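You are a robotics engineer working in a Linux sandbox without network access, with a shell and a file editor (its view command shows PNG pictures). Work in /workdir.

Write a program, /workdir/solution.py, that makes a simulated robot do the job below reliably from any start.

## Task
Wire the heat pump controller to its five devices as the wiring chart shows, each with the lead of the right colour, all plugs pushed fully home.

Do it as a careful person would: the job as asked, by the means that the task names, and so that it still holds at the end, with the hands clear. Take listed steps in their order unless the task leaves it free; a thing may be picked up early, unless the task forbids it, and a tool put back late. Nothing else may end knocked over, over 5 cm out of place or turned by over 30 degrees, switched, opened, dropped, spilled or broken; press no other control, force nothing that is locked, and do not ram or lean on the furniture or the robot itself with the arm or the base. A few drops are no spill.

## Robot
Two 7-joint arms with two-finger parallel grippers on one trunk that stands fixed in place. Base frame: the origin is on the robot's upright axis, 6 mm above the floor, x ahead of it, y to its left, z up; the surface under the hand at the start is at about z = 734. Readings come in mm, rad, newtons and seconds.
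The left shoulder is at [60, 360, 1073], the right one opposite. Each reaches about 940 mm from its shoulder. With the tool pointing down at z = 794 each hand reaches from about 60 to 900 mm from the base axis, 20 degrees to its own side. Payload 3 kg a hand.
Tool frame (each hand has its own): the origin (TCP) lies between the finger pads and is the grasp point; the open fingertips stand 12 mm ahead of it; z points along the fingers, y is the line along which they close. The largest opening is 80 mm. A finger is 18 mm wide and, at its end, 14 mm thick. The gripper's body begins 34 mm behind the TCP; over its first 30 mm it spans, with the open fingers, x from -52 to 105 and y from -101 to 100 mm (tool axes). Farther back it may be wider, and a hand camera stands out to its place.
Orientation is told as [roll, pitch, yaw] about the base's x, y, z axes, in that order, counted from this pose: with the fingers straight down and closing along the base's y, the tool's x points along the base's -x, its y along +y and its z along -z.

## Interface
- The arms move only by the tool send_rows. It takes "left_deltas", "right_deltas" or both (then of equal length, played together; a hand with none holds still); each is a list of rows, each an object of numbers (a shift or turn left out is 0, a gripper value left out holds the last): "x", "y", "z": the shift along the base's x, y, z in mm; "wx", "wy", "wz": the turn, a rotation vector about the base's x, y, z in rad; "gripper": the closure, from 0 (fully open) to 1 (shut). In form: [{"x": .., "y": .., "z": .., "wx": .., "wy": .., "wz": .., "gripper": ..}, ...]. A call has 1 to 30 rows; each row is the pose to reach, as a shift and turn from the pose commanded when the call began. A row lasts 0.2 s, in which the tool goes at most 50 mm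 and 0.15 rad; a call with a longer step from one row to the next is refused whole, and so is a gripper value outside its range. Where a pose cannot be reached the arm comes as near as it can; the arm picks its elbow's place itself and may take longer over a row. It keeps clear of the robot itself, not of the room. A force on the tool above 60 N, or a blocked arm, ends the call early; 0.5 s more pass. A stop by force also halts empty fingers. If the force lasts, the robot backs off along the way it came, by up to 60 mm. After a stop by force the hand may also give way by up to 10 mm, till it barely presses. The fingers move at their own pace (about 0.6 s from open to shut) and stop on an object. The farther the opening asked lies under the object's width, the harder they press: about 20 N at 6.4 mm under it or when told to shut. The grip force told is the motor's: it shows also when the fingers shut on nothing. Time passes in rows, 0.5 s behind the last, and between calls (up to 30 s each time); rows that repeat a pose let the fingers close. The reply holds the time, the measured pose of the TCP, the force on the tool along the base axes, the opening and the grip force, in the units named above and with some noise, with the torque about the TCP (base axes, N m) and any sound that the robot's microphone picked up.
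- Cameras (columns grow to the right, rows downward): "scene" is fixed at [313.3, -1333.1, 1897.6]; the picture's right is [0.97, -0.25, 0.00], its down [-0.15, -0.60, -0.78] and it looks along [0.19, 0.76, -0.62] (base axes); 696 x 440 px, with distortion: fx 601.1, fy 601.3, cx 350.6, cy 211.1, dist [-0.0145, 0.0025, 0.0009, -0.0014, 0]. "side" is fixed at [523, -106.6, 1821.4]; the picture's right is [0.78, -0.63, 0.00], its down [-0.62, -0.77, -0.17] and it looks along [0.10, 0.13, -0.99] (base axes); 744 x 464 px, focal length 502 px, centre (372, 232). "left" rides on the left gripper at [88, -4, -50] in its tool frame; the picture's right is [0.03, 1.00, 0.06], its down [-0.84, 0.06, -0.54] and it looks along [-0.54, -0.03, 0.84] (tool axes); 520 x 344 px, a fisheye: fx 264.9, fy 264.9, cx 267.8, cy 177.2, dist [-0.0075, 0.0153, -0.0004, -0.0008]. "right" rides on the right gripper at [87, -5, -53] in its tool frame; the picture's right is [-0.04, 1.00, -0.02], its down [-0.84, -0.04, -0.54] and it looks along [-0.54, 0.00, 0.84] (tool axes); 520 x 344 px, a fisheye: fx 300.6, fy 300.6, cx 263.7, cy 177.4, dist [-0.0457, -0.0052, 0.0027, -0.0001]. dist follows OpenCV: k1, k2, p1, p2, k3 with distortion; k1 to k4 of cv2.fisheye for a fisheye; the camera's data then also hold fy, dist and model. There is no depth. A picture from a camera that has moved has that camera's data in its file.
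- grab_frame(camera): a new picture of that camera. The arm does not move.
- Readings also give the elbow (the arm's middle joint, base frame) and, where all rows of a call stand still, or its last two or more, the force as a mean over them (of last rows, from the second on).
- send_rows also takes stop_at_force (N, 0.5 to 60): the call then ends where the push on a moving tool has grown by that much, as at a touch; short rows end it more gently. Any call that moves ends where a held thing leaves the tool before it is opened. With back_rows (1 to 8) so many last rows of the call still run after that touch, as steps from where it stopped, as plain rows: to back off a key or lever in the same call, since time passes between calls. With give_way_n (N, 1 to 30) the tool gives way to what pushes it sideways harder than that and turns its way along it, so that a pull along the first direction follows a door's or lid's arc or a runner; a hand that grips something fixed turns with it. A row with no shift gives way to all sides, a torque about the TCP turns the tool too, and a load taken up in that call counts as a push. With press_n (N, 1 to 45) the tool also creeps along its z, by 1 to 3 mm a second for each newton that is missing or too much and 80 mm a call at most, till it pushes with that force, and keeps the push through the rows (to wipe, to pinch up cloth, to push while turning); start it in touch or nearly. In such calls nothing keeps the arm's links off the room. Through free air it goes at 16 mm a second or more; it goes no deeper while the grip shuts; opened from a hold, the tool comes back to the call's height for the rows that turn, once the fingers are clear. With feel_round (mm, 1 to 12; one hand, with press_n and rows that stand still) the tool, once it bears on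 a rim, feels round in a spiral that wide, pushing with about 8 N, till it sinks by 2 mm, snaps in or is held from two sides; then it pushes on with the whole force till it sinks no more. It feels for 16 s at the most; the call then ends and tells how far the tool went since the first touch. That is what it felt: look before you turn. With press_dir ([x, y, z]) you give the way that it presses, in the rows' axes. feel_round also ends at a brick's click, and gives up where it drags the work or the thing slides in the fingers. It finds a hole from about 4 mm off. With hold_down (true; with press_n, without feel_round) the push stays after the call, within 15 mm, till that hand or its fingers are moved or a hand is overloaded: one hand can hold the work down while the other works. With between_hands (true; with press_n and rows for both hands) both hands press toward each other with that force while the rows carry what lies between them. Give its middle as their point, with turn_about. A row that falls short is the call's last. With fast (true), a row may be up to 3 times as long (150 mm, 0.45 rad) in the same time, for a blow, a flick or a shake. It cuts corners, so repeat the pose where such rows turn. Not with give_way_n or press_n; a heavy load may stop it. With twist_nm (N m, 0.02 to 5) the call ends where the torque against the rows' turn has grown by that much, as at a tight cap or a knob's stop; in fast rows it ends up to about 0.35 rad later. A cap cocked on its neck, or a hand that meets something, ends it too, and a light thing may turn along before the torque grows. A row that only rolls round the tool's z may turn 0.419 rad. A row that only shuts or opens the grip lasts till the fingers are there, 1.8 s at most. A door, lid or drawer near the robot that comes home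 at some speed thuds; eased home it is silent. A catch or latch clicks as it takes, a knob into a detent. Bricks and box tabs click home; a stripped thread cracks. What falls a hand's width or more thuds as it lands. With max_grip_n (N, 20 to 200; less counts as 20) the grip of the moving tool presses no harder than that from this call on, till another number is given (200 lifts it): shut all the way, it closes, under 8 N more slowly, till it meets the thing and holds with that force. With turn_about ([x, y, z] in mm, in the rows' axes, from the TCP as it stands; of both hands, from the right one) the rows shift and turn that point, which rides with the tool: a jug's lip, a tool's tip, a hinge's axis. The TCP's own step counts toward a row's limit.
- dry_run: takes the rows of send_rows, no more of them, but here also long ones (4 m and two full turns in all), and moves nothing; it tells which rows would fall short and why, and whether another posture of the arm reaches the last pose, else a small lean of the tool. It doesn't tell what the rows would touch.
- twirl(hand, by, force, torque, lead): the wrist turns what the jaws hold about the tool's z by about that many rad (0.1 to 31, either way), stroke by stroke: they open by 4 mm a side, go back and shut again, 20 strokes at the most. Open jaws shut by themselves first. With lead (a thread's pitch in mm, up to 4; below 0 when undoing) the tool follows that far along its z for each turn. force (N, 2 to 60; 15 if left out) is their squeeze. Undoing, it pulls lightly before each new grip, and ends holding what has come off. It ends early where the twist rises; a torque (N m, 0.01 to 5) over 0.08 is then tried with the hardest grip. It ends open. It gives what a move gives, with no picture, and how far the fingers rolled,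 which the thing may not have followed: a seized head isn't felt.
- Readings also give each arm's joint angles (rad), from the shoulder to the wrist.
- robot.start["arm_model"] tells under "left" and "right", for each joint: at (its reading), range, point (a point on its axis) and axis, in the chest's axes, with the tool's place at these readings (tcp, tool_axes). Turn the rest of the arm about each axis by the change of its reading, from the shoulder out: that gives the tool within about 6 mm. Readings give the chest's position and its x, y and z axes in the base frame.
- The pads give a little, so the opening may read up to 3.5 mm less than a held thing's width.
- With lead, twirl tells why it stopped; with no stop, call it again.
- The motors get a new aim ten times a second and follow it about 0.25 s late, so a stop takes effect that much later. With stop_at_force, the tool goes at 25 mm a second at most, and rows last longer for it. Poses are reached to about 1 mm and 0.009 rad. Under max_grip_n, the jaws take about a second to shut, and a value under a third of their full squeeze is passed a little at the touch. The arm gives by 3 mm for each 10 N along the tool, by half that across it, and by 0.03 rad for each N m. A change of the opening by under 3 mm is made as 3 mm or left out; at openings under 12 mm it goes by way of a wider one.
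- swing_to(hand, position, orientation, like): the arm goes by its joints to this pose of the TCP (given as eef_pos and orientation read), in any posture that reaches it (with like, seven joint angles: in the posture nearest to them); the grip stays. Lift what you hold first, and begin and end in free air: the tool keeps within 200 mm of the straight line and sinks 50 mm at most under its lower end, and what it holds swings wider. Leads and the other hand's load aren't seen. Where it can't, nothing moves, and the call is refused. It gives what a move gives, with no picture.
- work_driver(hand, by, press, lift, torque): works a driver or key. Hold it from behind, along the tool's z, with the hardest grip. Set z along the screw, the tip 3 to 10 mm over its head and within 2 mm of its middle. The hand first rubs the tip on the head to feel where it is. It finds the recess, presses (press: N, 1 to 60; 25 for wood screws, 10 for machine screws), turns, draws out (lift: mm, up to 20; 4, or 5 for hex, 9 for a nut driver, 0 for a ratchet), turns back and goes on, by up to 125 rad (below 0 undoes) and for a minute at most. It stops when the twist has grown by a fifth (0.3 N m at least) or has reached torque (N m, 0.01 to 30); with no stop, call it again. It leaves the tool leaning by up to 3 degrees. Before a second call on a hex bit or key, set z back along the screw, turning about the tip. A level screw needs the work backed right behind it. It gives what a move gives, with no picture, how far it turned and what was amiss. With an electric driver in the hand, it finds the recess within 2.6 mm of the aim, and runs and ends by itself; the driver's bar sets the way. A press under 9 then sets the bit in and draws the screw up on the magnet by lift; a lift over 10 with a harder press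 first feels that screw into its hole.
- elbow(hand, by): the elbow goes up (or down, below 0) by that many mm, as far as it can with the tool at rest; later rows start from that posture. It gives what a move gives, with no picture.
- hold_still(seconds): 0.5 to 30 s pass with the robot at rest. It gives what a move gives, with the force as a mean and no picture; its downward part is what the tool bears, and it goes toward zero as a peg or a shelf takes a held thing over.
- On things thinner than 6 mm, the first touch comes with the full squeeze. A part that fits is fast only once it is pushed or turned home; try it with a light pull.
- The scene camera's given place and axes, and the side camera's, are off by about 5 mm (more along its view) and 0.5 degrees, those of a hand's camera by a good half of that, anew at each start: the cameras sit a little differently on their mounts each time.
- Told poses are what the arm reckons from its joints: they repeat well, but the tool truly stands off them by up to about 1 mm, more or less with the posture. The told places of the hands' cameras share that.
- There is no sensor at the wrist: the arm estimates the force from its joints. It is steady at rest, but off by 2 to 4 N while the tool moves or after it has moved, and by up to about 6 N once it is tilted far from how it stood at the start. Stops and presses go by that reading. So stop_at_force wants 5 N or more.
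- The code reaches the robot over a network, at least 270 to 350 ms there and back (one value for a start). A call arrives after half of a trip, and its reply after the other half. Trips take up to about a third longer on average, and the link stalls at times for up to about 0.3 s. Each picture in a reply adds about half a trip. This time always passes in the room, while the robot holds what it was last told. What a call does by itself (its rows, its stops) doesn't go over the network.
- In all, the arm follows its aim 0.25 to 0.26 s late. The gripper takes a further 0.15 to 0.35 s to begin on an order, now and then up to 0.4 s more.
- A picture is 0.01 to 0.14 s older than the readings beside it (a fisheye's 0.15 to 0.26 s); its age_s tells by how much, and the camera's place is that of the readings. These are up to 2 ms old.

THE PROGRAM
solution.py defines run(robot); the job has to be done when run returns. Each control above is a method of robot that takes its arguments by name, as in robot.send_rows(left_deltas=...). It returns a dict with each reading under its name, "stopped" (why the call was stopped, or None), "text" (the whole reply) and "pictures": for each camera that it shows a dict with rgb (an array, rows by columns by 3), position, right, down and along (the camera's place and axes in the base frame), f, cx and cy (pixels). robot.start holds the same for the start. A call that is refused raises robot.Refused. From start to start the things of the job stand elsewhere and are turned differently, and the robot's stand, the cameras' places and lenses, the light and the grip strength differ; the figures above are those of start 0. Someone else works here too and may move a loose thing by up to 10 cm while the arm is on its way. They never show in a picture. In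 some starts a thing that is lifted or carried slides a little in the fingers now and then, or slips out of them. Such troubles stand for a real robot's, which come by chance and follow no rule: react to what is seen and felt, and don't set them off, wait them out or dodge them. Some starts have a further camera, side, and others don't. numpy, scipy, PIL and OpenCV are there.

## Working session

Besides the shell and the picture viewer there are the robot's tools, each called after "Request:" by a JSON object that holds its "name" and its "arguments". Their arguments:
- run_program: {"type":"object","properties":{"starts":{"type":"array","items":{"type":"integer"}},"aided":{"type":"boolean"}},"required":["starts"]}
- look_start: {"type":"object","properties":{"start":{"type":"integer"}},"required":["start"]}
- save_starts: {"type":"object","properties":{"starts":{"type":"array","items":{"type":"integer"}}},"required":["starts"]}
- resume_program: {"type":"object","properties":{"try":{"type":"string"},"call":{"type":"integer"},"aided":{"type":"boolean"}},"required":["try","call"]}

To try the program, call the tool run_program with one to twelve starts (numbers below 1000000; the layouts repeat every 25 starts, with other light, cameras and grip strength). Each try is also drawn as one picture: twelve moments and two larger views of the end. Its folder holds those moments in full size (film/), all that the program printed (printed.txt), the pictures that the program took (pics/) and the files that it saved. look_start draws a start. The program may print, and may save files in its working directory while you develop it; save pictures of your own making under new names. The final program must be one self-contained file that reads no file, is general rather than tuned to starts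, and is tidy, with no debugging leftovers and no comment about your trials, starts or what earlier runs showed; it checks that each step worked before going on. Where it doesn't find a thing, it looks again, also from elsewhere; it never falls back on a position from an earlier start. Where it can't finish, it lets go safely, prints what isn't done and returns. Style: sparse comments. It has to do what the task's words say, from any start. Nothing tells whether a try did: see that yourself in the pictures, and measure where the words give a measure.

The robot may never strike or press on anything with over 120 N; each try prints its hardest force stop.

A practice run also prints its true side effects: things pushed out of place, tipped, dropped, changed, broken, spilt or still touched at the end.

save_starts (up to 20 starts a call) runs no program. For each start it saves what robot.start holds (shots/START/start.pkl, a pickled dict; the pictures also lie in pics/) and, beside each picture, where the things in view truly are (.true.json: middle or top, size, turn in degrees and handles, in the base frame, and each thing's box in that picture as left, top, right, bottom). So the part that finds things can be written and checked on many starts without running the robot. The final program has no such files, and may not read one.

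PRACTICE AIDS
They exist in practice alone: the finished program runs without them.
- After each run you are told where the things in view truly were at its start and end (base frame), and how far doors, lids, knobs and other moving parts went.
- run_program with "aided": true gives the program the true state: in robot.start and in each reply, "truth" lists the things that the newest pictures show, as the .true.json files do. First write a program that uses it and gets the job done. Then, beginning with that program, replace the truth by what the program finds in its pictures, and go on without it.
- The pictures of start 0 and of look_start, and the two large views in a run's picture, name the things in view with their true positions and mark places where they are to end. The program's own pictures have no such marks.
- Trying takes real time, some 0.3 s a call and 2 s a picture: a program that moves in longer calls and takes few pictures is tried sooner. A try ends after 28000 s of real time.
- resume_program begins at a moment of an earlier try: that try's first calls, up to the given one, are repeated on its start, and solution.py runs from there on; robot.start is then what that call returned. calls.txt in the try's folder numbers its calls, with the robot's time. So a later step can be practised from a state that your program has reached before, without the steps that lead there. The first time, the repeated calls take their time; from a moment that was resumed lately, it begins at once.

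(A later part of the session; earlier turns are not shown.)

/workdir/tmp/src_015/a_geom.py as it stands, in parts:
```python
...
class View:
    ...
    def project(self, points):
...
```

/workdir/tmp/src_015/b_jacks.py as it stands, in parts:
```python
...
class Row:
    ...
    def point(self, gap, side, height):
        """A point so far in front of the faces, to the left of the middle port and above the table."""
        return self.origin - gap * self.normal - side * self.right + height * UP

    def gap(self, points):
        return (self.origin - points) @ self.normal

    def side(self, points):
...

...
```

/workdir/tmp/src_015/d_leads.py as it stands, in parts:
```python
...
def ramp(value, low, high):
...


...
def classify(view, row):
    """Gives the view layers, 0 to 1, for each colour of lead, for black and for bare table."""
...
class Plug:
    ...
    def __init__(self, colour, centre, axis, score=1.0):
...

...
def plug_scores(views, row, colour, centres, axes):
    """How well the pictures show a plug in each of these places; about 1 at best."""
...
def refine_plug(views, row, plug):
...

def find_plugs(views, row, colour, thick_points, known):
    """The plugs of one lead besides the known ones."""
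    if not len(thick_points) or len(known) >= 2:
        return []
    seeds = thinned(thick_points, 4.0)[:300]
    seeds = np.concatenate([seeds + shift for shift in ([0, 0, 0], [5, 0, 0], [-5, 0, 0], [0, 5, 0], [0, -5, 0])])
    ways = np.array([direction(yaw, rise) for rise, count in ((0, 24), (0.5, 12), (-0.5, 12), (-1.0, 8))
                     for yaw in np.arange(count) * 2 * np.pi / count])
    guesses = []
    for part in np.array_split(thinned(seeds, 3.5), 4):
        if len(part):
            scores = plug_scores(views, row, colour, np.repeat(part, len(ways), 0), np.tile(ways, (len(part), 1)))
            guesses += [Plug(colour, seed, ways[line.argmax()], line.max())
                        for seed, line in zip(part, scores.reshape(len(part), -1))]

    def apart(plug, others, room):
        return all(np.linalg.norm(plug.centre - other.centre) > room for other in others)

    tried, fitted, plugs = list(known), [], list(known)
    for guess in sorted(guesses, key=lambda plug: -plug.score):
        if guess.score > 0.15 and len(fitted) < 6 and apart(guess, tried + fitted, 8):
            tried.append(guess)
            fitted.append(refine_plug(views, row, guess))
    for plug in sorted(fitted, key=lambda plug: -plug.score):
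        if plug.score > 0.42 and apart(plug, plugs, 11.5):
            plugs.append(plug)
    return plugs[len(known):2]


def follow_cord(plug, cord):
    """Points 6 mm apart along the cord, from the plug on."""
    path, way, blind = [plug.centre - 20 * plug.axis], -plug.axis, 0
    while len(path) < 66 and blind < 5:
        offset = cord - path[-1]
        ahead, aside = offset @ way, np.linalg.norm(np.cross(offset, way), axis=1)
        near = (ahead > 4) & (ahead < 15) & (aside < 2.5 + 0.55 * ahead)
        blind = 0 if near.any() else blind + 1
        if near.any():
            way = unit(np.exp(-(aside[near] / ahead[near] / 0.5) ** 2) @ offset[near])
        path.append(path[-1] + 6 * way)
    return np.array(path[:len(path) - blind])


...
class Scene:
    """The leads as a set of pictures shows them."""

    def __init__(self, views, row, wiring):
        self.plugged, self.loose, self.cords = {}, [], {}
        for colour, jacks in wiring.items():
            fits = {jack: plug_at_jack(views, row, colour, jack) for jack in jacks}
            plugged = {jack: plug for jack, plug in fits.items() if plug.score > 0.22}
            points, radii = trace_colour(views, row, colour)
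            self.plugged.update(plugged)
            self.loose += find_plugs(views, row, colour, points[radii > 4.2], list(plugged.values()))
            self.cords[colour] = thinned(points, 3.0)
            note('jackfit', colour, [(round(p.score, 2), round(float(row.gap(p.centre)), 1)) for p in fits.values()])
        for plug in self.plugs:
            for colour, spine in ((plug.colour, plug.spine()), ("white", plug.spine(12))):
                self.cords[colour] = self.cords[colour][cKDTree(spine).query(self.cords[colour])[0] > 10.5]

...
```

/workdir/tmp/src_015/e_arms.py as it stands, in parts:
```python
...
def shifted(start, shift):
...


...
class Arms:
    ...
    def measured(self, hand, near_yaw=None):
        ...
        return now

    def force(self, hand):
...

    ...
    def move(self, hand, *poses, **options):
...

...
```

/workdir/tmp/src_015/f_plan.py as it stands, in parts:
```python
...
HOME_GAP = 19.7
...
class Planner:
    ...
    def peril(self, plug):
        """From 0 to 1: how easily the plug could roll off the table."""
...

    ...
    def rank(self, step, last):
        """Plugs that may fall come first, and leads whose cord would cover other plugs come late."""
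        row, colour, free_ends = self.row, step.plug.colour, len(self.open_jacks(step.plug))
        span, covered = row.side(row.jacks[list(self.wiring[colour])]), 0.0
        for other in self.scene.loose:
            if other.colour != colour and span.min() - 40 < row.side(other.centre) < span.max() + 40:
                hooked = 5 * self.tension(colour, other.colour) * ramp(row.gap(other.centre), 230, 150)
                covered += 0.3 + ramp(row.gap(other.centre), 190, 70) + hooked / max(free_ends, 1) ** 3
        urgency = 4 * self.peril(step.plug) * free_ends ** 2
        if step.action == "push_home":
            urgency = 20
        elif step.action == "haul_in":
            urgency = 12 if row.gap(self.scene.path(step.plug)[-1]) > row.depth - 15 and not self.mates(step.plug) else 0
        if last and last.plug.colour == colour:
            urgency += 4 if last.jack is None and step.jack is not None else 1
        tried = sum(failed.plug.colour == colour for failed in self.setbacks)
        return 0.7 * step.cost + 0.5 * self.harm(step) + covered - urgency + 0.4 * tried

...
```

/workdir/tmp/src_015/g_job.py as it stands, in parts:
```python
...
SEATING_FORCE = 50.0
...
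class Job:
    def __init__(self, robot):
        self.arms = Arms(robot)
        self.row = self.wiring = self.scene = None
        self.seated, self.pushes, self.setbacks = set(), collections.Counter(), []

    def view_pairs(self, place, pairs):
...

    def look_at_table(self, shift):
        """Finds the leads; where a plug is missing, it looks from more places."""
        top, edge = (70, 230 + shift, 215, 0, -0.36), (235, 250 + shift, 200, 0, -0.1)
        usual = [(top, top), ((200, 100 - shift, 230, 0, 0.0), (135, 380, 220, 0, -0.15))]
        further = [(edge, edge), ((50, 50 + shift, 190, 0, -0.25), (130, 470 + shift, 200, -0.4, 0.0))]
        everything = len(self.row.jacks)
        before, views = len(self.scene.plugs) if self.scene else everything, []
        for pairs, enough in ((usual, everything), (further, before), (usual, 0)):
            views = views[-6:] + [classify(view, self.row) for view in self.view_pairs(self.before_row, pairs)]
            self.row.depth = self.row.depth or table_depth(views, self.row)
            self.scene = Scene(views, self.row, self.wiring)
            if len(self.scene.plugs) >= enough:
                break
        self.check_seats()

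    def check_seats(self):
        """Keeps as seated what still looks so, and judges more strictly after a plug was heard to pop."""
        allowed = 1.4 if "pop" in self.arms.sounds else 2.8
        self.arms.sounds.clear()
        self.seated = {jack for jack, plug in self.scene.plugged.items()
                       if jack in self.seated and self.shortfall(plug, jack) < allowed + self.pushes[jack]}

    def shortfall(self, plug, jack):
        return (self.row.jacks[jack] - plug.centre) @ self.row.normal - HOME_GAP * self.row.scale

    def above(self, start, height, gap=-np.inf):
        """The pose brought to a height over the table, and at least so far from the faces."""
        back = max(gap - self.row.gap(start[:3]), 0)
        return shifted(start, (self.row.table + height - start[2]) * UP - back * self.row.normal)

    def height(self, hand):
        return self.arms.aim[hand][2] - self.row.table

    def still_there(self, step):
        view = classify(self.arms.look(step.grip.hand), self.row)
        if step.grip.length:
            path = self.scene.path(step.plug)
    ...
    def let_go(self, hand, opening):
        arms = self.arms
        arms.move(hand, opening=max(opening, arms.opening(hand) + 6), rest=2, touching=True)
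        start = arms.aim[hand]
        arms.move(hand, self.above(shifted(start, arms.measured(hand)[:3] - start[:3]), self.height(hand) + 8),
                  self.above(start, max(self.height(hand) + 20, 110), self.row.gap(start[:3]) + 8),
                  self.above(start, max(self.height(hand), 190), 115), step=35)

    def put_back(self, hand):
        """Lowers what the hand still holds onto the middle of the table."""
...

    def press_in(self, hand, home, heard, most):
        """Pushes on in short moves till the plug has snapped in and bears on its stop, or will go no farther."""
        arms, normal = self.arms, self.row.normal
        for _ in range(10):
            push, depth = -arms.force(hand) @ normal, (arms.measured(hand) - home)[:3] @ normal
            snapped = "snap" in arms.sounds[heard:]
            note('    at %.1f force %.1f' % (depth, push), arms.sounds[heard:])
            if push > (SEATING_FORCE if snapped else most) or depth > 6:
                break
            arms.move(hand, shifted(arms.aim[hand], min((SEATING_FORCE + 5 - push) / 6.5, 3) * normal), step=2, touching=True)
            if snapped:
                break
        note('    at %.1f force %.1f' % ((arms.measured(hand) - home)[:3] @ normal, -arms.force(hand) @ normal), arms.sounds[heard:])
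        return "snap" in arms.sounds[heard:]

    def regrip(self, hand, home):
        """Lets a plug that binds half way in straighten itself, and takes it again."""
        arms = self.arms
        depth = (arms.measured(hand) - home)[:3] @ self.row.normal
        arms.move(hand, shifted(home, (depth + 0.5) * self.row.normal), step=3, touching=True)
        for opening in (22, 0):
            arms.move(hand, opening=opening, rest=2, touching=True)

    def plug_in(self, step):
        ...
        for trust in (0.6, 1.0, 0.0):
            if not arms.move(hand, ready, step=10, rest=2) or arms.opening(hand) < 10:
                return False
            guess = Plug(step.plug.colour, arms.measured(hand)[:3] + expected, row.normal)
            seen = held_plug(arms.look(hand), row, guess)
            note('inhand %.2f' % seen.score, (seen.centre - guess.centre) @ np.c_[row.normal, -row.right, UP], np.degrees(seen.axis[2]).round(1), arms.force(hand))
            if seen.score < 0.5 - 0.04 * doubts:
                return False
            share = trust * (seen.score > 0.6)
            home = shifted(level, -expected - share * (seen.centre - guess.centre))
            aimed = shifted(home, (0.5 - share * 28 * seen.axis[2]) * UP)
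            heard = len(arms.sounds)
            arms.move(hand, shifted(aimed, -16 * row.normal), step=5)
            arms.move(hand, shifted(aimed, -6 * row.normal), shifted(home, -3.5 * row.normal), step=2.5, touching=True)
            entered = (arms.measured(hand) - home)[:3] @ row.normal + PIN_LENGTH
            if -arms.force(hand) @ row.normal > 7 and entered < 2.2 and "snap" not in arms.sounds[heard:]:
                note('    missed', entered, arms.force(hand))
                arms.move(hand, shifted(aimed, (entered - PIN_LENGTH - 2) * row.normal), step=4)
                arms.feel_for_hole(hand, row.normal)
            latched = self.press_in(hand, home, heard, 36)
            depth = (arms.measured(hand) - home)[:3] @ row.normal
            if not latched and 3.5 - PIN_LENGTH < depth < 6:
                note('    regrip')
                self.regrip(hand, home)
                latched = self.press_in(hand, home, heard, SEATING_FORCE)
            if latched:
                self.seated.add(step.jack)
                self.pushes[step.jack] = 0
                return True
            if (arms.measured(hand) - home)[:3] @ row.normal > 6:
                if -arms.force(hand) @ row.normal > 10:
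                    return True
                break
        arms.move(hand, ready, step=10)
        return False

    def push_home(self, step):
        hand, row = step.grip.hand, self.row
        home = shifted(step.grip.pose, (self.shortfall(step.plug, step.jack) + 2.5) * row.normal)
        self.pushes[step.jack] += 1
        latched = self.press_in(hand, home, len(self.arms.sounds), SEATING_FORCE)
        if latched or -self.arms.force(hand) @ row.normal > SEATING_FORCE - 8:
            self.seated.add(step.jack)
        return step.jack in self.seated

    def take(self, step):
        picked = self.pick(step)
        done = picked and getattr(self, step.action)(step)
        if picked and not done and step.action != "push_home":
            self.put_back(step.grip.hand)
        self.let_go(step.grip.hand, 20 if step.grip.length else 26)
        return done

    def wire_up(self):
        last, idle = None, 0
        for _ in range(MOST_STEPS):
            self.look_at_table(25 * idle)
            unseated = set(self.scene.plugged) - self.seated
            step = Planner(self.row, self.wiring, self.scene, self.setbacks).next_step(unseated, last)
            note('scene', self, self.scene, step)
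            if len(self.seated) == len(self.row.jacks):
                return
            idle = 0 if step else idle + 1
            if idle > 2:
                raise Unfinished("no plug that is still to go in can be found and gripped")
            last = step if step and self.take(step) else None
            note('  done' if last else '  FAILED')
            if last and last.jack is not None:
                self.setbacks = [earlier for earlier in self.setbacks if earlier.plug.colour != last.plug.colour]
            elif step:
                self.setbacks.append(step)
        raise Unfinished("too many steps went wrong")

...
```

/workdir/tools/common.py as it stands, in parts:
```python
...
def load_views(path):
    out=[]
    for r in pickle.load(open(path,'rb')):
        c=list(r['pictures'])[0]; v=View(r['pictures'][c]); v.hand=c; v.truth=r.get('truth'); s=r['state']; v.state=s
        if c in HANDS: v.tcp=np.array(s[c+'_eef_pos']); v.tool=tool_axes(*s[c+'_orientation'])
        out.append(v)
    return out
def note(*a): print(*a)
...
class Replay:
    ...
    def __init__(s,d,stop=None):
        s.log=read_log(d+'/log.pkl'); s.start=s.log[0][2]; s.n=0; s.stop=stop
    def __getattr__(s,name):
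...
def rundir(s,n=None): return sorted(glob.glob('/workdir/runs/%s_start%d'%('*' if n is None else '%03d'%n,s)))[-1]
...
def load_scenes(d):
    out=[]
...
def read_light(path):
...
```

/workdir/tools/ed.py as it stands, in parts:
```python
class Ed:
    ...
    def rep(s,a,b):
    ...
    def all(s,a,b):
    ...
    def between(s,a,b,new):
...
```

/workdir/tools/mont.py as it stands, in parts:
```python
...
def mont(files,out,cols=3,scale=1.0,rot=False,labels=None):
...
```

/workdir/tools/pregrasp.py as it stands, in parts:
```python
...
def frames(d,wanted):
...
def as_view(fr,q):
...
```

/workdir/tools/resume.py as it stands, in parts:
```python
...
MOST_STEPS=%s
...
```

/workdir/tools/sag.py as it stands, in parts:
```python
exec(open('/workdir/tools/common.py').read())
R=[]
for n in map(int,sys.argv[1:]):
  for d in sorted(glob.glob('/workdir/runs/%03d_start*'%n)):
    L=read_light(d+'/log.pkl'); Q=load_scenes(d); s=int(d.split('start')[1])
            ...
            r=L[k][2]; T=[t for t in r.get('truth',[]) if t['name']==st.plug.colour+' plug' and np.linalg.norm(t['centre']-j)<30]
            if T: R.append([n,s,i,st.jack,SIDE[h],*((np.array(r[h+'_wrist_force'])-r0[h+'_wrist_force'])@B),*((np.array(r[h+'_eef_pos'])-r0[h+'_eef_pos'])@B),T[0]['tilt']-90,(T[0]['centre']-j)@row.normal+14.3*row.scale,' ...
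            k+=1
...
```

```bash
cd /workdir
cat > tools/hidden.py <<'E'
# hidden.py RUN.. : scenes in which a true plug is missing, or a found one is false
exec(open('/workdir/tools/common.py').read())
for n in map(int,sys.argv[1:]):
  for d in sorted(glob.glob('/workdir/runs/%03d_start*'%n)):
    L=read_light(d+'/log.pkl'); Q=load_scenes(d); s=int(d.split('start')[1]); o=[]
    for i,(row,sc,st,q) in enumerate(Q):
        T={}
        for name,kw,r in L[q['n']-8:q['n']+1]:
            for t in r.get('truth',[]):
                if t['name'].endswith(' plug') and all(np.linalg.norm(np.subtract(t['centre'],c))>6 for c in T): T[tuple(t['centre'])]=t['name'].split()[0]
        for c,col in T.items():
            c=np.array(c)
            if not any(p.colour==col and np.linalg.norm(p.centre+4.5*p.axis-c)<7 for p in sc.plugs): o.append('%d-%s(%d,%d,%d)'%(i,col[0],row.gap(c),row.side(c),c[2]-row.table))
        for p in sc.plugs:
            if not any(p.colour==col and np.linalg.norm(p.centre+4.5*p.axis-c)<7 for c,col in T.items()): o.append('%d+%s(%d,%d,%d)%.2f'%(i,p.colour[0],row.gap(p.centre),row.side(p.centre),p.centre[2]-row.table,p.score))
    if o: print(s,*o)
E
python3 tools/hidden.py 14 15; grep options runs/015_start49/out.txt | head -17 | cut -d' ' -f4- 
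```

```text
14 8-g(123,164,7) 9-g(123,164,7) 10-g(123,164,7)
15 5-g(241,45,-248) 6-g(241,50,-248)
19 4-g(152,149,8) 4+g(174,186,20)0.57 5-g(152,149,8) 5+g(174,186,20)0.57 7-g(152,149,8) 7+g(173,187,18)0.57 9-g(152,149,8)
49 15-y(260,-306,-229) 17-w(20,-68,7) 18-w(20,-68,7) 19-w(20,-68,7) 20-w(20,-68,7) 21-w(20,-68,7) 22-w(20,-68,7) 23-w(41,23,25) 24-w(41,23,25) 25-w(48,26,12) 26-w(28,-86,13)
56 6-g(245,27,-245)
rP1.3/2.5 rL62:5.2/4.6 gP1.7/9.1 gL38:1.7/8.5 bP1.1/7.8 bL86:4.5/9.2 yP0.4/5.0 yP0.4/5.6 wL38:2.1/5.0 wP1.8/-1.8
rP1.3/2.5 rL62:5.2/4.6 gP1.7/9.0 gL38:1.7/8.4 bP1.1/7.8 bL86:4.5/9.2 yP0.4/5.0 yP0.4/5.5 wL38:2.1/5.6 wL62:2.5/-1.5
rP1.3/2.5 rL62:5.7/4.9 gP1.7/9.3 gL38:1.7/8.8 bP1.2/7.8 bL122:8.2/11.7 yP0.5/5.6 yP0.5/5.9 wP0.7/-9.7 wP0.6/1.8
rP1.3/2.5 rL62:5.2/4.6 gP1.7/9.5 gL38:1.7/9.0 bP1.7/8.2 bL122:7.1/11.0 yP0.5/5.8 yP0.5/6.2 wL38:4.1/8.4
rP0.9/1.5 gL44:1.8/5.6 gL38:1.6/7.7 bP0.8/6.9 bL122:7.3/9.8 yP0.6/5.9 yP0.5/6.1 wL50:3.7/9.1
gL44:1.8/4.1 gL38:1.7/6.3 bP0.8/4.9 bL122:7.2/8.5 yP0.5/5.9 yP0.5/6.2 wL50:3.7/9.1
gP0.4/2.1 gP0.3/2.5 bP0.8/5.6 bL122:7.2/9.2 yP0.6/5.9 yP0.5/6.2 wL50:3.6/9.1
gL2.0/6.7 bP0.8/4.1 bL122:7.2/7.9 yP0.7/-0.5 yP1.3/7.7 wL50:3.7/9.1
gL50:2.3/7.3 bP0.8/2.5 bL122:9.1/8.0 yL86:2.7/14.3 wL62:3.7/9.1
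gL50:2.4/5.6 bL44:2.4/5.7 yL98:3.4/10.0 wL62:4.3/6.5
gL38:2.2/4.8 bL44:2.6/5.9 yP1.0/8.6 wL62:4.1/6.4
gL62:2.4/5.3 bL44:2.6/5.6 yP1.0/8.1 wL62:4.2/6.5
gL74:2.4/5.8 bL44:2.8/5.2 yP1.3/7.4 wL38:4.3/6.5
gL74:2.4/6.6 bL50:2.5/4.5 yP3.2/8.7 wL44:4.1/6.3
gL74:2.4/6.2 bP1.8/0.9 yP2.3/6.9 wL62:3.7/5.5
yH224:9.3/-4.2 gL122:3.6/5.0 wL50:3.6/2.5
gL122:3.7/5.1 yP1.3/-0.1 wL50:3.6/2.5
```

```bash
cd /workdir && cat > tools/views.py <<'E'
exec(open('/workdir/tools/pregrasp.py').read().split("if __name__")[0])
def scene_views(d,Q,L,i):
    row,sc,st,q=Q[i]; ks=[]; k=q['n']
    while len(ks)<12 and (L[k][0]=='grab_frame' or (L[k][0]=='send_rows' and 'left_deltas' in L[k][1] and L[k-1][0]=='grab_frame' and k>29)):
        if L[k][0]=='grab_frame': ks.append(k)
        k-=1
    F=frames(d,set(ks)); return [classify(as_view(F[k],q),row) for k in sorted(ks)]
E
cat > tmp/h1.py <<'E'
exec(open('/workdir/tools/views.py').read())
ims=[];labs=[]
for n,s,i0,I,col,at in ((15,49,16,(17,20,22),'white',(20,-68)),(14,14,7,(8,),'green',(123,164)),(14,19,6,(4,7),'green',(152,149))):
    d=rundir(s,n); L=read_light(d+'/log.pkl'); Q=load_scenes(d); row=Q[0][0]
    old=min([p for p in Q[i0][1].loose if p.colour==col],key=lambda p:np.linalg.norm(p.centre-row.point(*at,7))); print(s,'old',row.gap(old.centre),row.side(old.centre),old.score)
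    for i in I:
        V=scene_views(d,Q,L,i); p=refine_plug(V,row,old)
        print(i,len(V),plug_scores(V,row,col,old.centre[None],old.axis[None]),p.score,p.centre-old.centre)
    for v in V[:6]:
        c=v.project(row.point(*at,7)); Z=2.5; ims.append(cv2.warpAffine(v.rgb,np.float32([[Z,0,110-Z*c[0]],[0,Z,110-Z*c[1]]]),(220,220))); labs.append(str(s))
mont(ims,'/workdir/tmp/a.png',6,1,labels=labs)
E
python3 tmp/h1.py
```

```text
49 old 24.915492553238387 -70.76397460961536 0.42951421194809136
17 12 [0.37] 0.38092432501182066 [-0.06 -0.52  1.07]
20 12 [0.4] 0.40168452961553486 [ 0.63 -0.71 -0.66]
22 12 [0.29] 0.298956987449217 [ 0.56 -0.35 -0.91]
14 old 121.863273045557 168.96334147774087 0.4252140906942586
8 12 [0.41] 0.4168595140207941 [-1.22  0.17 -2.72]
19 old 150.38272321437287 154.24183609055626 0.5470800715314307
4 6 [0.36] 0.44748971689066563 [-0.33  2.26  0.76]
7 6 [0.35] 0.44294687231859226 [-0.32  2.34  0.93]
```

View /workdir/tmp/a.png

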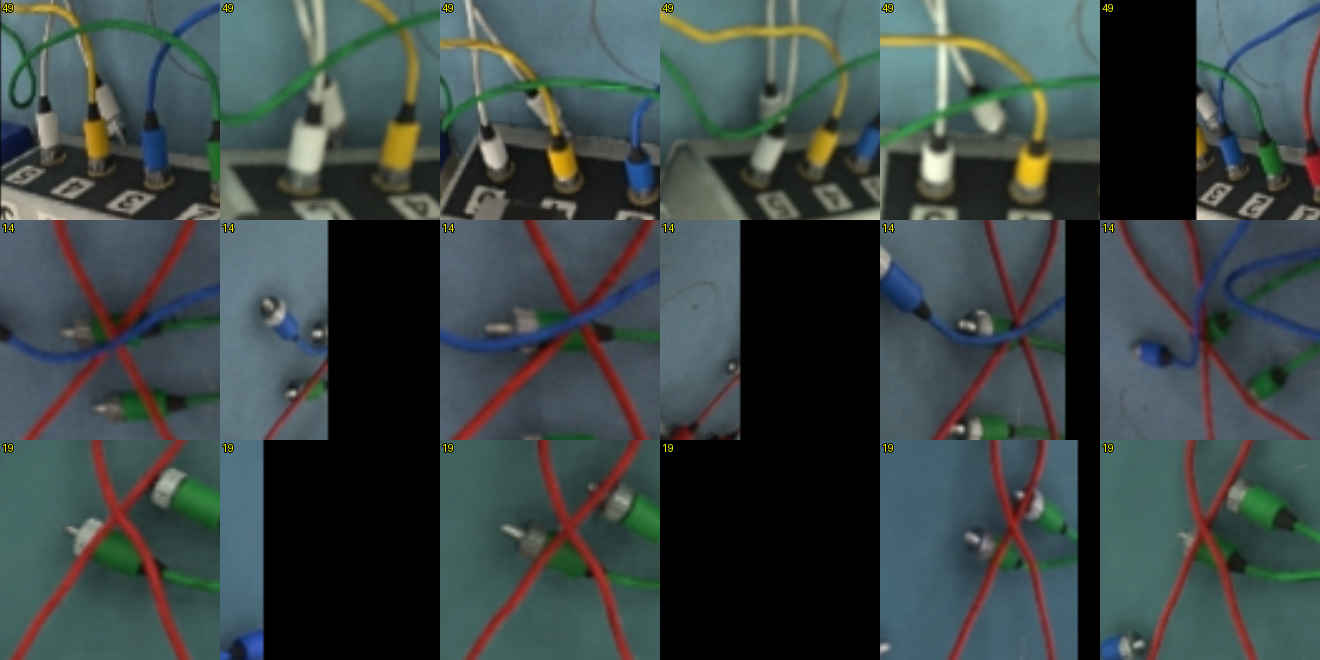

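```bash
cd /workdir && python3 - <<'P'
exec(open('/workdir/tools/ed.py').read())
e=Ed('d_leads')
e.rep('''def find_plugs(views, row, colour, thick_points, known):
    """The plugs of one lead besides the known ones."""
    if not len(thick_points) or len(known) >= 2:
        return []
''','''def guess_plugs(views, row, colour, thick_points):
    """Rough fits round the places where a lead looks thick, the best first."""
    if not len(thick_points):
        return []
''')
e.between('''
    def apart(plug, others, room):''','''def follow_cord''','''    return sorted(guesses, key=lambda plug: -plug.score)


def find_plugs(views, row, guesses, known, earlier):
    """The plugs of one lead besides the known ones; one that lies where it lay before may be partly hidden."""
    def apart(plug, others, room):
        return all(np.linalg.norm(plug.centre - other.centre) > room for other in others)

    def belief(plug):
        return plug.score + 0.16 * (not apart(plug, earlier, 4))

    tried, fitted, plugs = list(known), [], list(known)
    for guess in guesses:
        if guess.score > 0.15 and len(fitted) < 6 and apart(guess, tried + fitted, 8):
            tried.append(guess)
            fitted.append(refine_plug(views, row, guess))
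    fitted += [refine_plug(views, row, plug) for plug in earlier if apart(plug, fitted, 4)]
    for plug in sorted(fitted, key=belief, reverse=True):
        if belief(plug) > 0.42 and apart(plug, plugs, 11.5):
            plugs.append(plug)
    return plugs[len(known):2]


''')
e.rep('def __init__(self, views, row, wiring):','def __init__(self, views, row, wiring, earlier):')
e.rep('''            self.loose += find_plugs(views, row, colour, points[radii > 4.2], list(plugged.values()))
''','''            if len(plugged) < 2:
                self.loose += find_plugs(views, row, guess_plugs(views, row, colour, points[radii > 4.2]),
                                         list(plugged.values()), [plug for plug in earlier if plug.colour == colour])
''')
e=Ed('f_plan')
e.rep('''        urgency = 4 * self.peril(step.plug) * free_ends ** 2
''','''        if step.action == "lay_down":
            covered *= 1 - 0.8 * ramp(row.gap(step.plug.centre), 70, 40)
        urgency = 4 * self.peril(step.plug) * free_ends ** 2
''')
e=Ed('g_job')
e.rep('''        self.seated, self.pushes, self.setbacks = set(), collections.Counter(), []
''','''        self.snapped, self.seated, self.pushes, self.setbacks = set(), set(), collections.Counter(), []
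''')
e.rep('def look_at_table(self, shift):','def look_at_table(self, untouched, shift):')
e.rep('Scene(views, self.row, self.wiring)','Scene(views, self.row, self.wiring, untouched)')
e.rep('''        self.arms.sounds.clear()
''','''        self.arms.sounds.clear()
        self.snapped &= set(self.scene.plugged)
''')
e.between('    def press_in(self','    def regrip(','''    def press_in(self, hand, home, heard, most):
        """Pushes on in short moves, giving way sideways, till the plug has snapped in or will go no farther."""
        arms, normal = self.arms, self.row.normal
        for _ in range(12):
            push, depth = -arms.force(hand) @ normal, (arms.measured(hand) - home)[:3] @ normal
            snapped = "snap" in arms.sounds[heard:]
            note('    at %.1f force %.1f' % (depth, push), arms.sounds[heard:])
            if push > (SEATING_FORCE if snapped else most) or depth > 6:
                break
            aside = np.clip(0.25 * (arms.force(hand) + push * normal), -1.2, 1.2) * ramp(push, 2, 8)
            ahead = min((SEATING_FORCE + 5 - push) / 6, 3) * normal
            arms.move(hand, shifted(arms.aim[hand], aside + ahead), step=2, touching=True)
            if snapped:
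                break
        note('    at %.1f force %.1f' % ((arms.measured(hand) - home)[:3] @ normal, -arms.force(hand) @ normal), arms.sounds[heard:])
        return "snap" in arms.sounds[heard:]

    def mark_seated(self, jack):
        self.snapped.add(jack)
        self.seated.add(jack)
        self.pushes[jack] = 0

''')
e.rep('''            share = trust * (seen.score > 0.6)
            home = shifted(level, -expected - share * (seen.centre - guess.centre))
''','''            share, offset = trust * (seen.score > 0.6), seen.centre - guess.centre
            home = shifted(level, -expected - offset * np.minimum(share * (1 + 0.5 * ramp(abs(offset), 2, 4)), 1))
''')
e.rep('''                self.seated.add(step.jack)
                self.pushes[step.jack] = 0
                return True
            if (arms''','''                self.mark_seated(step.jack)
                return True
            if (arms''')
e.between('    def push_home(self','    def take(','''    def push_home(self, step):
        """A plug is home if it snaps in, or bears on its stop where it did before. One that stays stuck comes out."""
        arms, hand, row, jack = self.arms, step.grip.hand, self.row, step.jack
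        shortfall = self.shortfall(step.plug, jack)
        self.pushes[jack] += 1
        if self.press_in(hand, shifted(step.grip.pose, (shortfall + 2.5) * row.normal), len(arms.sounds), SEATING_FORCE):
            self.mark_seated(jack)
        elif -arms.force(hand) @ row.normal > SEATING_FORCE - 8 and (jack in self.snapped or shortfall < 0.8):
            self.seated.add(jack)
        elif self.pushes[jack] > 1:
            self.pushes[jack] = 0
            arms.move(hand, step.grip.pose, shifted(step.grip.pose, -25 * row.normal), step=5)
            self.put_back(hand)
        return jack in self.seated

''')
e.rep('''        last, idle = None, 0
        for _ in range(MOST_STEPS):
            self.look_at_table(25 * idle)
''','''        last, untouched, idle = None, [], 0
        for _ in range(MOST_STEPS):
            self.look_at_table(untouched, 25 * idle)
''')
e.rep('''            last = step if step and self.take(step) else None
''','''            untouched = [plug for plug in self.scene.loose if not step or plug is not step.plug]
            last = step if step and self.take(step) else None
''')
P
sed -n '/^def guess_plugs/,/^def find_plugs/p' src/d_leads.py | tail -12; tools/build.sh debug; cat tools/resume.py
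```

```text
    ways = np.array([direction(yaw, rise) for rise, count in ((0, 24), (0.5, 12), (-0.5, 12), (-1.0, 8))
                     for yaw in np.arange(count) * 2 * np.pi / count])
    guesses = []
    for part in np.array_split(thinned(seeds, 3.5), 4):
        if len(part):
            scores = plug_scores(views, row, colour, np.repeat(part, len(ways), 0), np.tile(ways, (len(part), 1)))
            guesses += [Plug(colour, seed, ways[line.argmax()], line.max())
                        for seed, line in zip(part, scores.reshape(len(part), -1))]
    return sorted(guesses, key=lambda plug: -plug.score)


def find_plugs(views, row, guesses, known, earlier):
1561 solution.py
# python3 tools/resume.py RUN START STEP [MAXSTEPS] -> builds solution.py that continues before that step's look; prints the call
exec(open('/workdir/tools/common.py').read())
n,s,i=map(int,sys.argv[1:4]); d=rundir(s,n); Q=pickle.load(open(d+'/scenes.pkl','rb')); q=Q[i]
L=read_log(d+'/log.pkl'); k=q['n']
open('/workdir/tmp/resume_extra.py','w').write('''

def _work(self):
    self.row=Row(np.array(%r)); self.row.depth=%r; self.wiring=%r
    self.arms.mounts={h:np.array(m) for h,m in %r.items()}; self.seated=set(%r)
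    self.wire_up()
Job.work=_work
MOST_STEPS=%s
'''%(q['jacks'].tolist(),q['depth'],q['wiring'],{h:m.tolist() for h,m in q['mounts'].items()},list(q.get('seated',q['plugged'])),sys.argv[4] if len(sys.argv)>4 else 30))
os.system('/workdir/tools/build.sh debug tmp/resume_extra.py'); print(d,'call',k)
```

```bash
cd /workdir && python3 - <<'E'
exec(open('/workdir/tools/common.py').read())
D=[];A=[]
for d in sorted(glob.glob('/workdir/runs/01[345]_start*')):
    Q=load_scenes(d); hist=collections.defaultdict(list)
    for i,(row,sc,st,q) in enumerate(Q):
        for j in range(10):
            if j not in sc.plugged: hist[j]=[]; continue
            x=(row.jacks[j]-sc.plugged[j].centre)@row.normal-19.7*row.scale; A.append(x)
            if hist[j]:
                D.append(x-np.median(hist[j]))
                if D[-1]>1.3: print(d[-11:],i,j,np.round(hist[j][-4:],1),round(x,1))
            hist[j].append(x)
print(len(D),np.percentile(D,[0.1,1,10,50,90,97,99,99.9]),np.percentile(A,[0.1,1,10,50,90,97,99,99.9]))
E
grep -l "heard.*pop" runs/01[2-5]*/out.txt
```

```text
014_start13 7 3 [0.9 0.9 1.1 0.7] 2.9
014_start13 8 2 [0.3 0.5 1.7] 1.9
014_start13 8 3 [0.9 1.1 0.7 2.9] 3.3
014_start13 9 3 [1.1 0.7 2.9 3.3] 3.1
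014_start13 10 3 [0.7 2.9 3.3 3.1] 3.1
014_start13 11 3 [2.9 3.3 3.1 3.1] 3.1
014_start13 12 3 [3.3 3.1 3.1 3.1] 3.1
014_start14 11 9 [0.2 0.2 0.8 1.4] 1.8
014_start17 15 1 [-1.  -1.2 -1.  -1.4] 0.2
3419 [-1.   -0.6  -0.2   0.    0.3   0.6   0.9   2.06] [-1.32 -0.81 -0.38  0.19  1.06  1.51  2.01  3.41]
runs/012_start31/out.txt
runs/014_start0/out.txt
runs/015_start49/out.txt
runs/015_start58/out.txt
```

```bash
cd /workdir && cat > tools/creep.py <<'E'
# creep.py RUN.. : true depth at the end against the depth at the snap and under the last push; and against the line of the ten
exec(open('/workdir/tools/common.py').read())
R=[]
for n in map(int,sys.argv[1:]):
  for d in sorted(glob.glob('/workdir/runs/%03d_start*'%n)):
    L=read_light(d+'/log.pkl'); Q=load_scenes(d); row,sc=Q[-1][:2]; s=int(d.split('start')[1])
    def at(r,j):
        T=[t for t in r.get('truth',[]) if t['name'].endswith(' plug') and np.linalg.norm(t['centre']-row.jacks[j])<28 and t['centre'][2]>row.jacks[j][2]-8]
        return np.array(T[0]['centre']) if T else None
    if len(sc.plugged)<10: continue
    end=np.array([next(at(r,j) for _,_,r in L[::-1] if at(r,j) is not None) for j in range(10)])
    res=end[:,0]-np.polyval(np.polyfit(end[:,1],end[:,0],1),end[:,1]); got={}
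    for i,(_,_,st,q) in enumerate(Q[:-1]):
        if st and st.jack is not None:
            for k in range(q['n'],Q[i+1][3]['n']):
                if 'snap' in str(L[k][2].get('heard')) and at(L[k][2],st.jack) is not None:
                    h=st.grip.hand; a,b=L[k][2],L[k+1][2]; j=st.jack
                    got[j]=[s,j,(end[j]-at(a,j))@row.normal,(end[j]-at(b,j))@row.normal,res[j],-np.dot(a[h+'_wrist_force'],row.normal),-np.dot(b[h+'_wrist_force'],row.normal),np.subtract(b[h+'_eef_pos'],a[h+'_eef_pos'])@row.normal]
    R+=got.values()
R=np.array(R); print(len(R))
for c,name in ((2,'end-snap'),(3,'end-push')): print(name,R[:,c].mean().round(2),sorted(collections.Counter(np.round(R[:,c]).astype(int).tolist()).items()))
print('line residual by jack',np.array([R[R[:,1]==j,4].mean() for j in range(10)]),'std',R[:,4].std().round(2))
print('F at snap',np.percentile(R[:,5],[5,50,95]),'after',np.percentile(R[:,6],[1,5,50,95]),'rise',np.percentile(R[:,6]-R[:,5],[1,5,50,95]),'tcp went',np.percentile(R[:,7],[5,50,95]))
print(R[(R[:,3]<-1.5)|(R[:,4]<-1.1)|(R[:,6]-R[:,5]<2)])
E
python3 tools/creep.py 13 14 15
```

```text
329
end-snap 0.27 [(-1, 9), (0, 232), (1, 80), (2, 8)]
end-push -0.05 [(-1, 16), (0, 313)]
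line residual by jack [-0.06  0.   -0.02  0.    0.05  0.05  0.    0.01  0.05 -0.04] std 0.3
F at snap [ 4.64 13.96 27.04] after [ 7.78 11.59 22.91 36.31] rise [ 2.36  4.26  8.94 11.87] tcp went [-0.   0.2  1.4]
[[ 1.    1.    0.    0.   -0.5  24.22 -2.29  0.  ]
 [10.    6.    0.01  0.01 -0.19 16.23  0.29 -0.1 ]]
```

```bash
cd /workdir && python3 - <<'P'
exec(open('/workdir/tools/ed.py').read())
e=Ed('g_job')
e.rep('''        self.snapped, self.seated, self.pushes, self.setbacks = set(), set(), collections.Counter(), []
''','''        self.seated, self.seat_readings, self.setbacks = set(), {}, []
''')
e.between('    def check_seats(self','    def above(','''    def check_seats(self):
        """Keeps as seated what has not crept out, judged more strictly after a pop was heard and at the end."""
        strict = "pop" in self.arms.sounds or len(self.seated) == len(self.row.jacks)
        self.arms.sounds.clear()
        self.seat_readings = {jack: readings for jack, readings in self.seat_readings.items() if jack in self.scene.plugged}
        self.seated = {jack for jack in self.seated & set(self.scene.plugged) if self.creep(jack) < (1.05 if strict else 2.4)}
        for jack in self.seated:
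            self.seat_readings[jack].append(self.shortfall(jack))

    def shortfall(self, jack):
        """How far the pictures put a plug from home."""
        return (self.row.jacks[jack] - self.scene.plugged[jack].centre) @ self.row.normal - HOME_GAP * self.row.scale

    def creep(self, jack):
        return self.shortfall(jack) - np.median(self.seat_readings.get(jack) or 0.6)

    def mark_seated(self, jack, *readings):
        self.seated.add(jack)
        self.seat_readings[jack] = list(readings)

''')
e.between('    def press_in(self','    def regrip(','''    def press_in(self, hand, home, heard, most):
        """Pushes on in short moves, giving way sideways, till the plug has snapped in and bears on its stop."""
        arms, normal, last_depth, afterwards = self.arms, self.row.normal, -np.inf, 0
        for _ in range(12):
            push, depth = self.push_on(hand), self.depth(hand, home)
            snapped = "snap" in arms.sounds[heard:]
            note('    at %.1f force %.1f' % (depth, push), arms.sounds[heard:])
            if push > (SEATING_FORCE if snapped else most) or depth > 6 + 2 * snapped:
                break
            if afterwards > 1 or afterwards and depth < last_depth + 0.7:
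                break
            aside = np.clip(0.25 * (arms.force(hand) + push * normal), -1.2, 1.2) * ramp(push, 2, 8)
            ahead = min((SEATING_FORCE + 5 - push) / 6, 3) * normal
            arms.move(hand, shifted(arms.aim[hand], aside + ahead), step=2, touching=True)
            last_depth, afterwards = depth, afterwards + snapped
        return "snap" in arms.sounds[heard:]

    def push_on(self, hand):
        return -self.arms.force(hand) @ self.row.normal

    def depth(self, hand, home):
        return (self.arms.measured(hand) - home)[:3] @ self.row.normal

''')
e.rep('''        arms = self.arms
        depth = (arms.measured(hand) - home)[:3] @ self.row.normal
        arms.move(hand, shifted(home, (depth + 0.5) * self.row.normal), step=3, touching=True)
        for opening in (22, 0):
            arms.move(hand, opening=opening, rest=2, touching=True)
''','''        self.arms.move(hand, shifted(home, (self.depth(hand, home) + 0.5) * self.row.normal), step=3, touching=True)
        for opening in (22, 0):
            self.arms.move(hand, opening=opening, rest=2, touching=True)
''')
e.all('(arms.measured(hand) - home)[:3] @ row.normal','self.depth(hand, home)')
e.all('-arms.force(hand) @ row.normal','self.push_on(hand)')
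e.between('    def push_home(self','    def take(','''    def push_home(self, step):
        """A plug is home if it snaps in, or bears on its stop where it sat before. One that stays stuck comes out."""
        arms, hand, normal, jack = self.arms, step.grip.hand, self.row.normal, step.jack
        home = shifted(step.grip.pose, (self.shortfall(jack) + 2.5) * normal)
        if self.press_in(hand, home, len(arms.sounds), SEATING_FORCE):
            self.mark_seated(jack)
        elif self.push_on(hand) > SEATING_FORCE - 8 and self.creep(jack) < (1.6 if jack in self.seat_readings else 0.2):
            self.mark_seated(jack, self.shortfall(jack))
        elif any(failed.action == "push_home" and failed.jack == jack for failed in self.setbacks):
            arms.move(hand, step.grip.pose, shifted(step.grip.pose, -25 * normal), step=5)
            self.put_back(hand)
        return jack in self.seated

''')
P
grep -n "pushes\|snapped" src/g_job.py | head -20
sed -i 's/^def _work(self):/def _work(self):/; s/^    self.wire_up()$/    self.seat_readings={j:[] for j in self.seated}/; s/^Job.work=_work/Job.survey=_work/' tools/resume.py; tools/build.sh debug
```

```text
206:        """Pushes on in short moves, giving way sideways, till the plug has snapped in and bears on its stop."""
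210:            snapped = "snap" in arms.sounds[heard:]
212:            if push > (SEATING_FORCE if snapped else most) or depth > 6 + 2 * snapped:
219:            last_depth, afterwards = depth, afterwards + snapped
1567 solution.py
```

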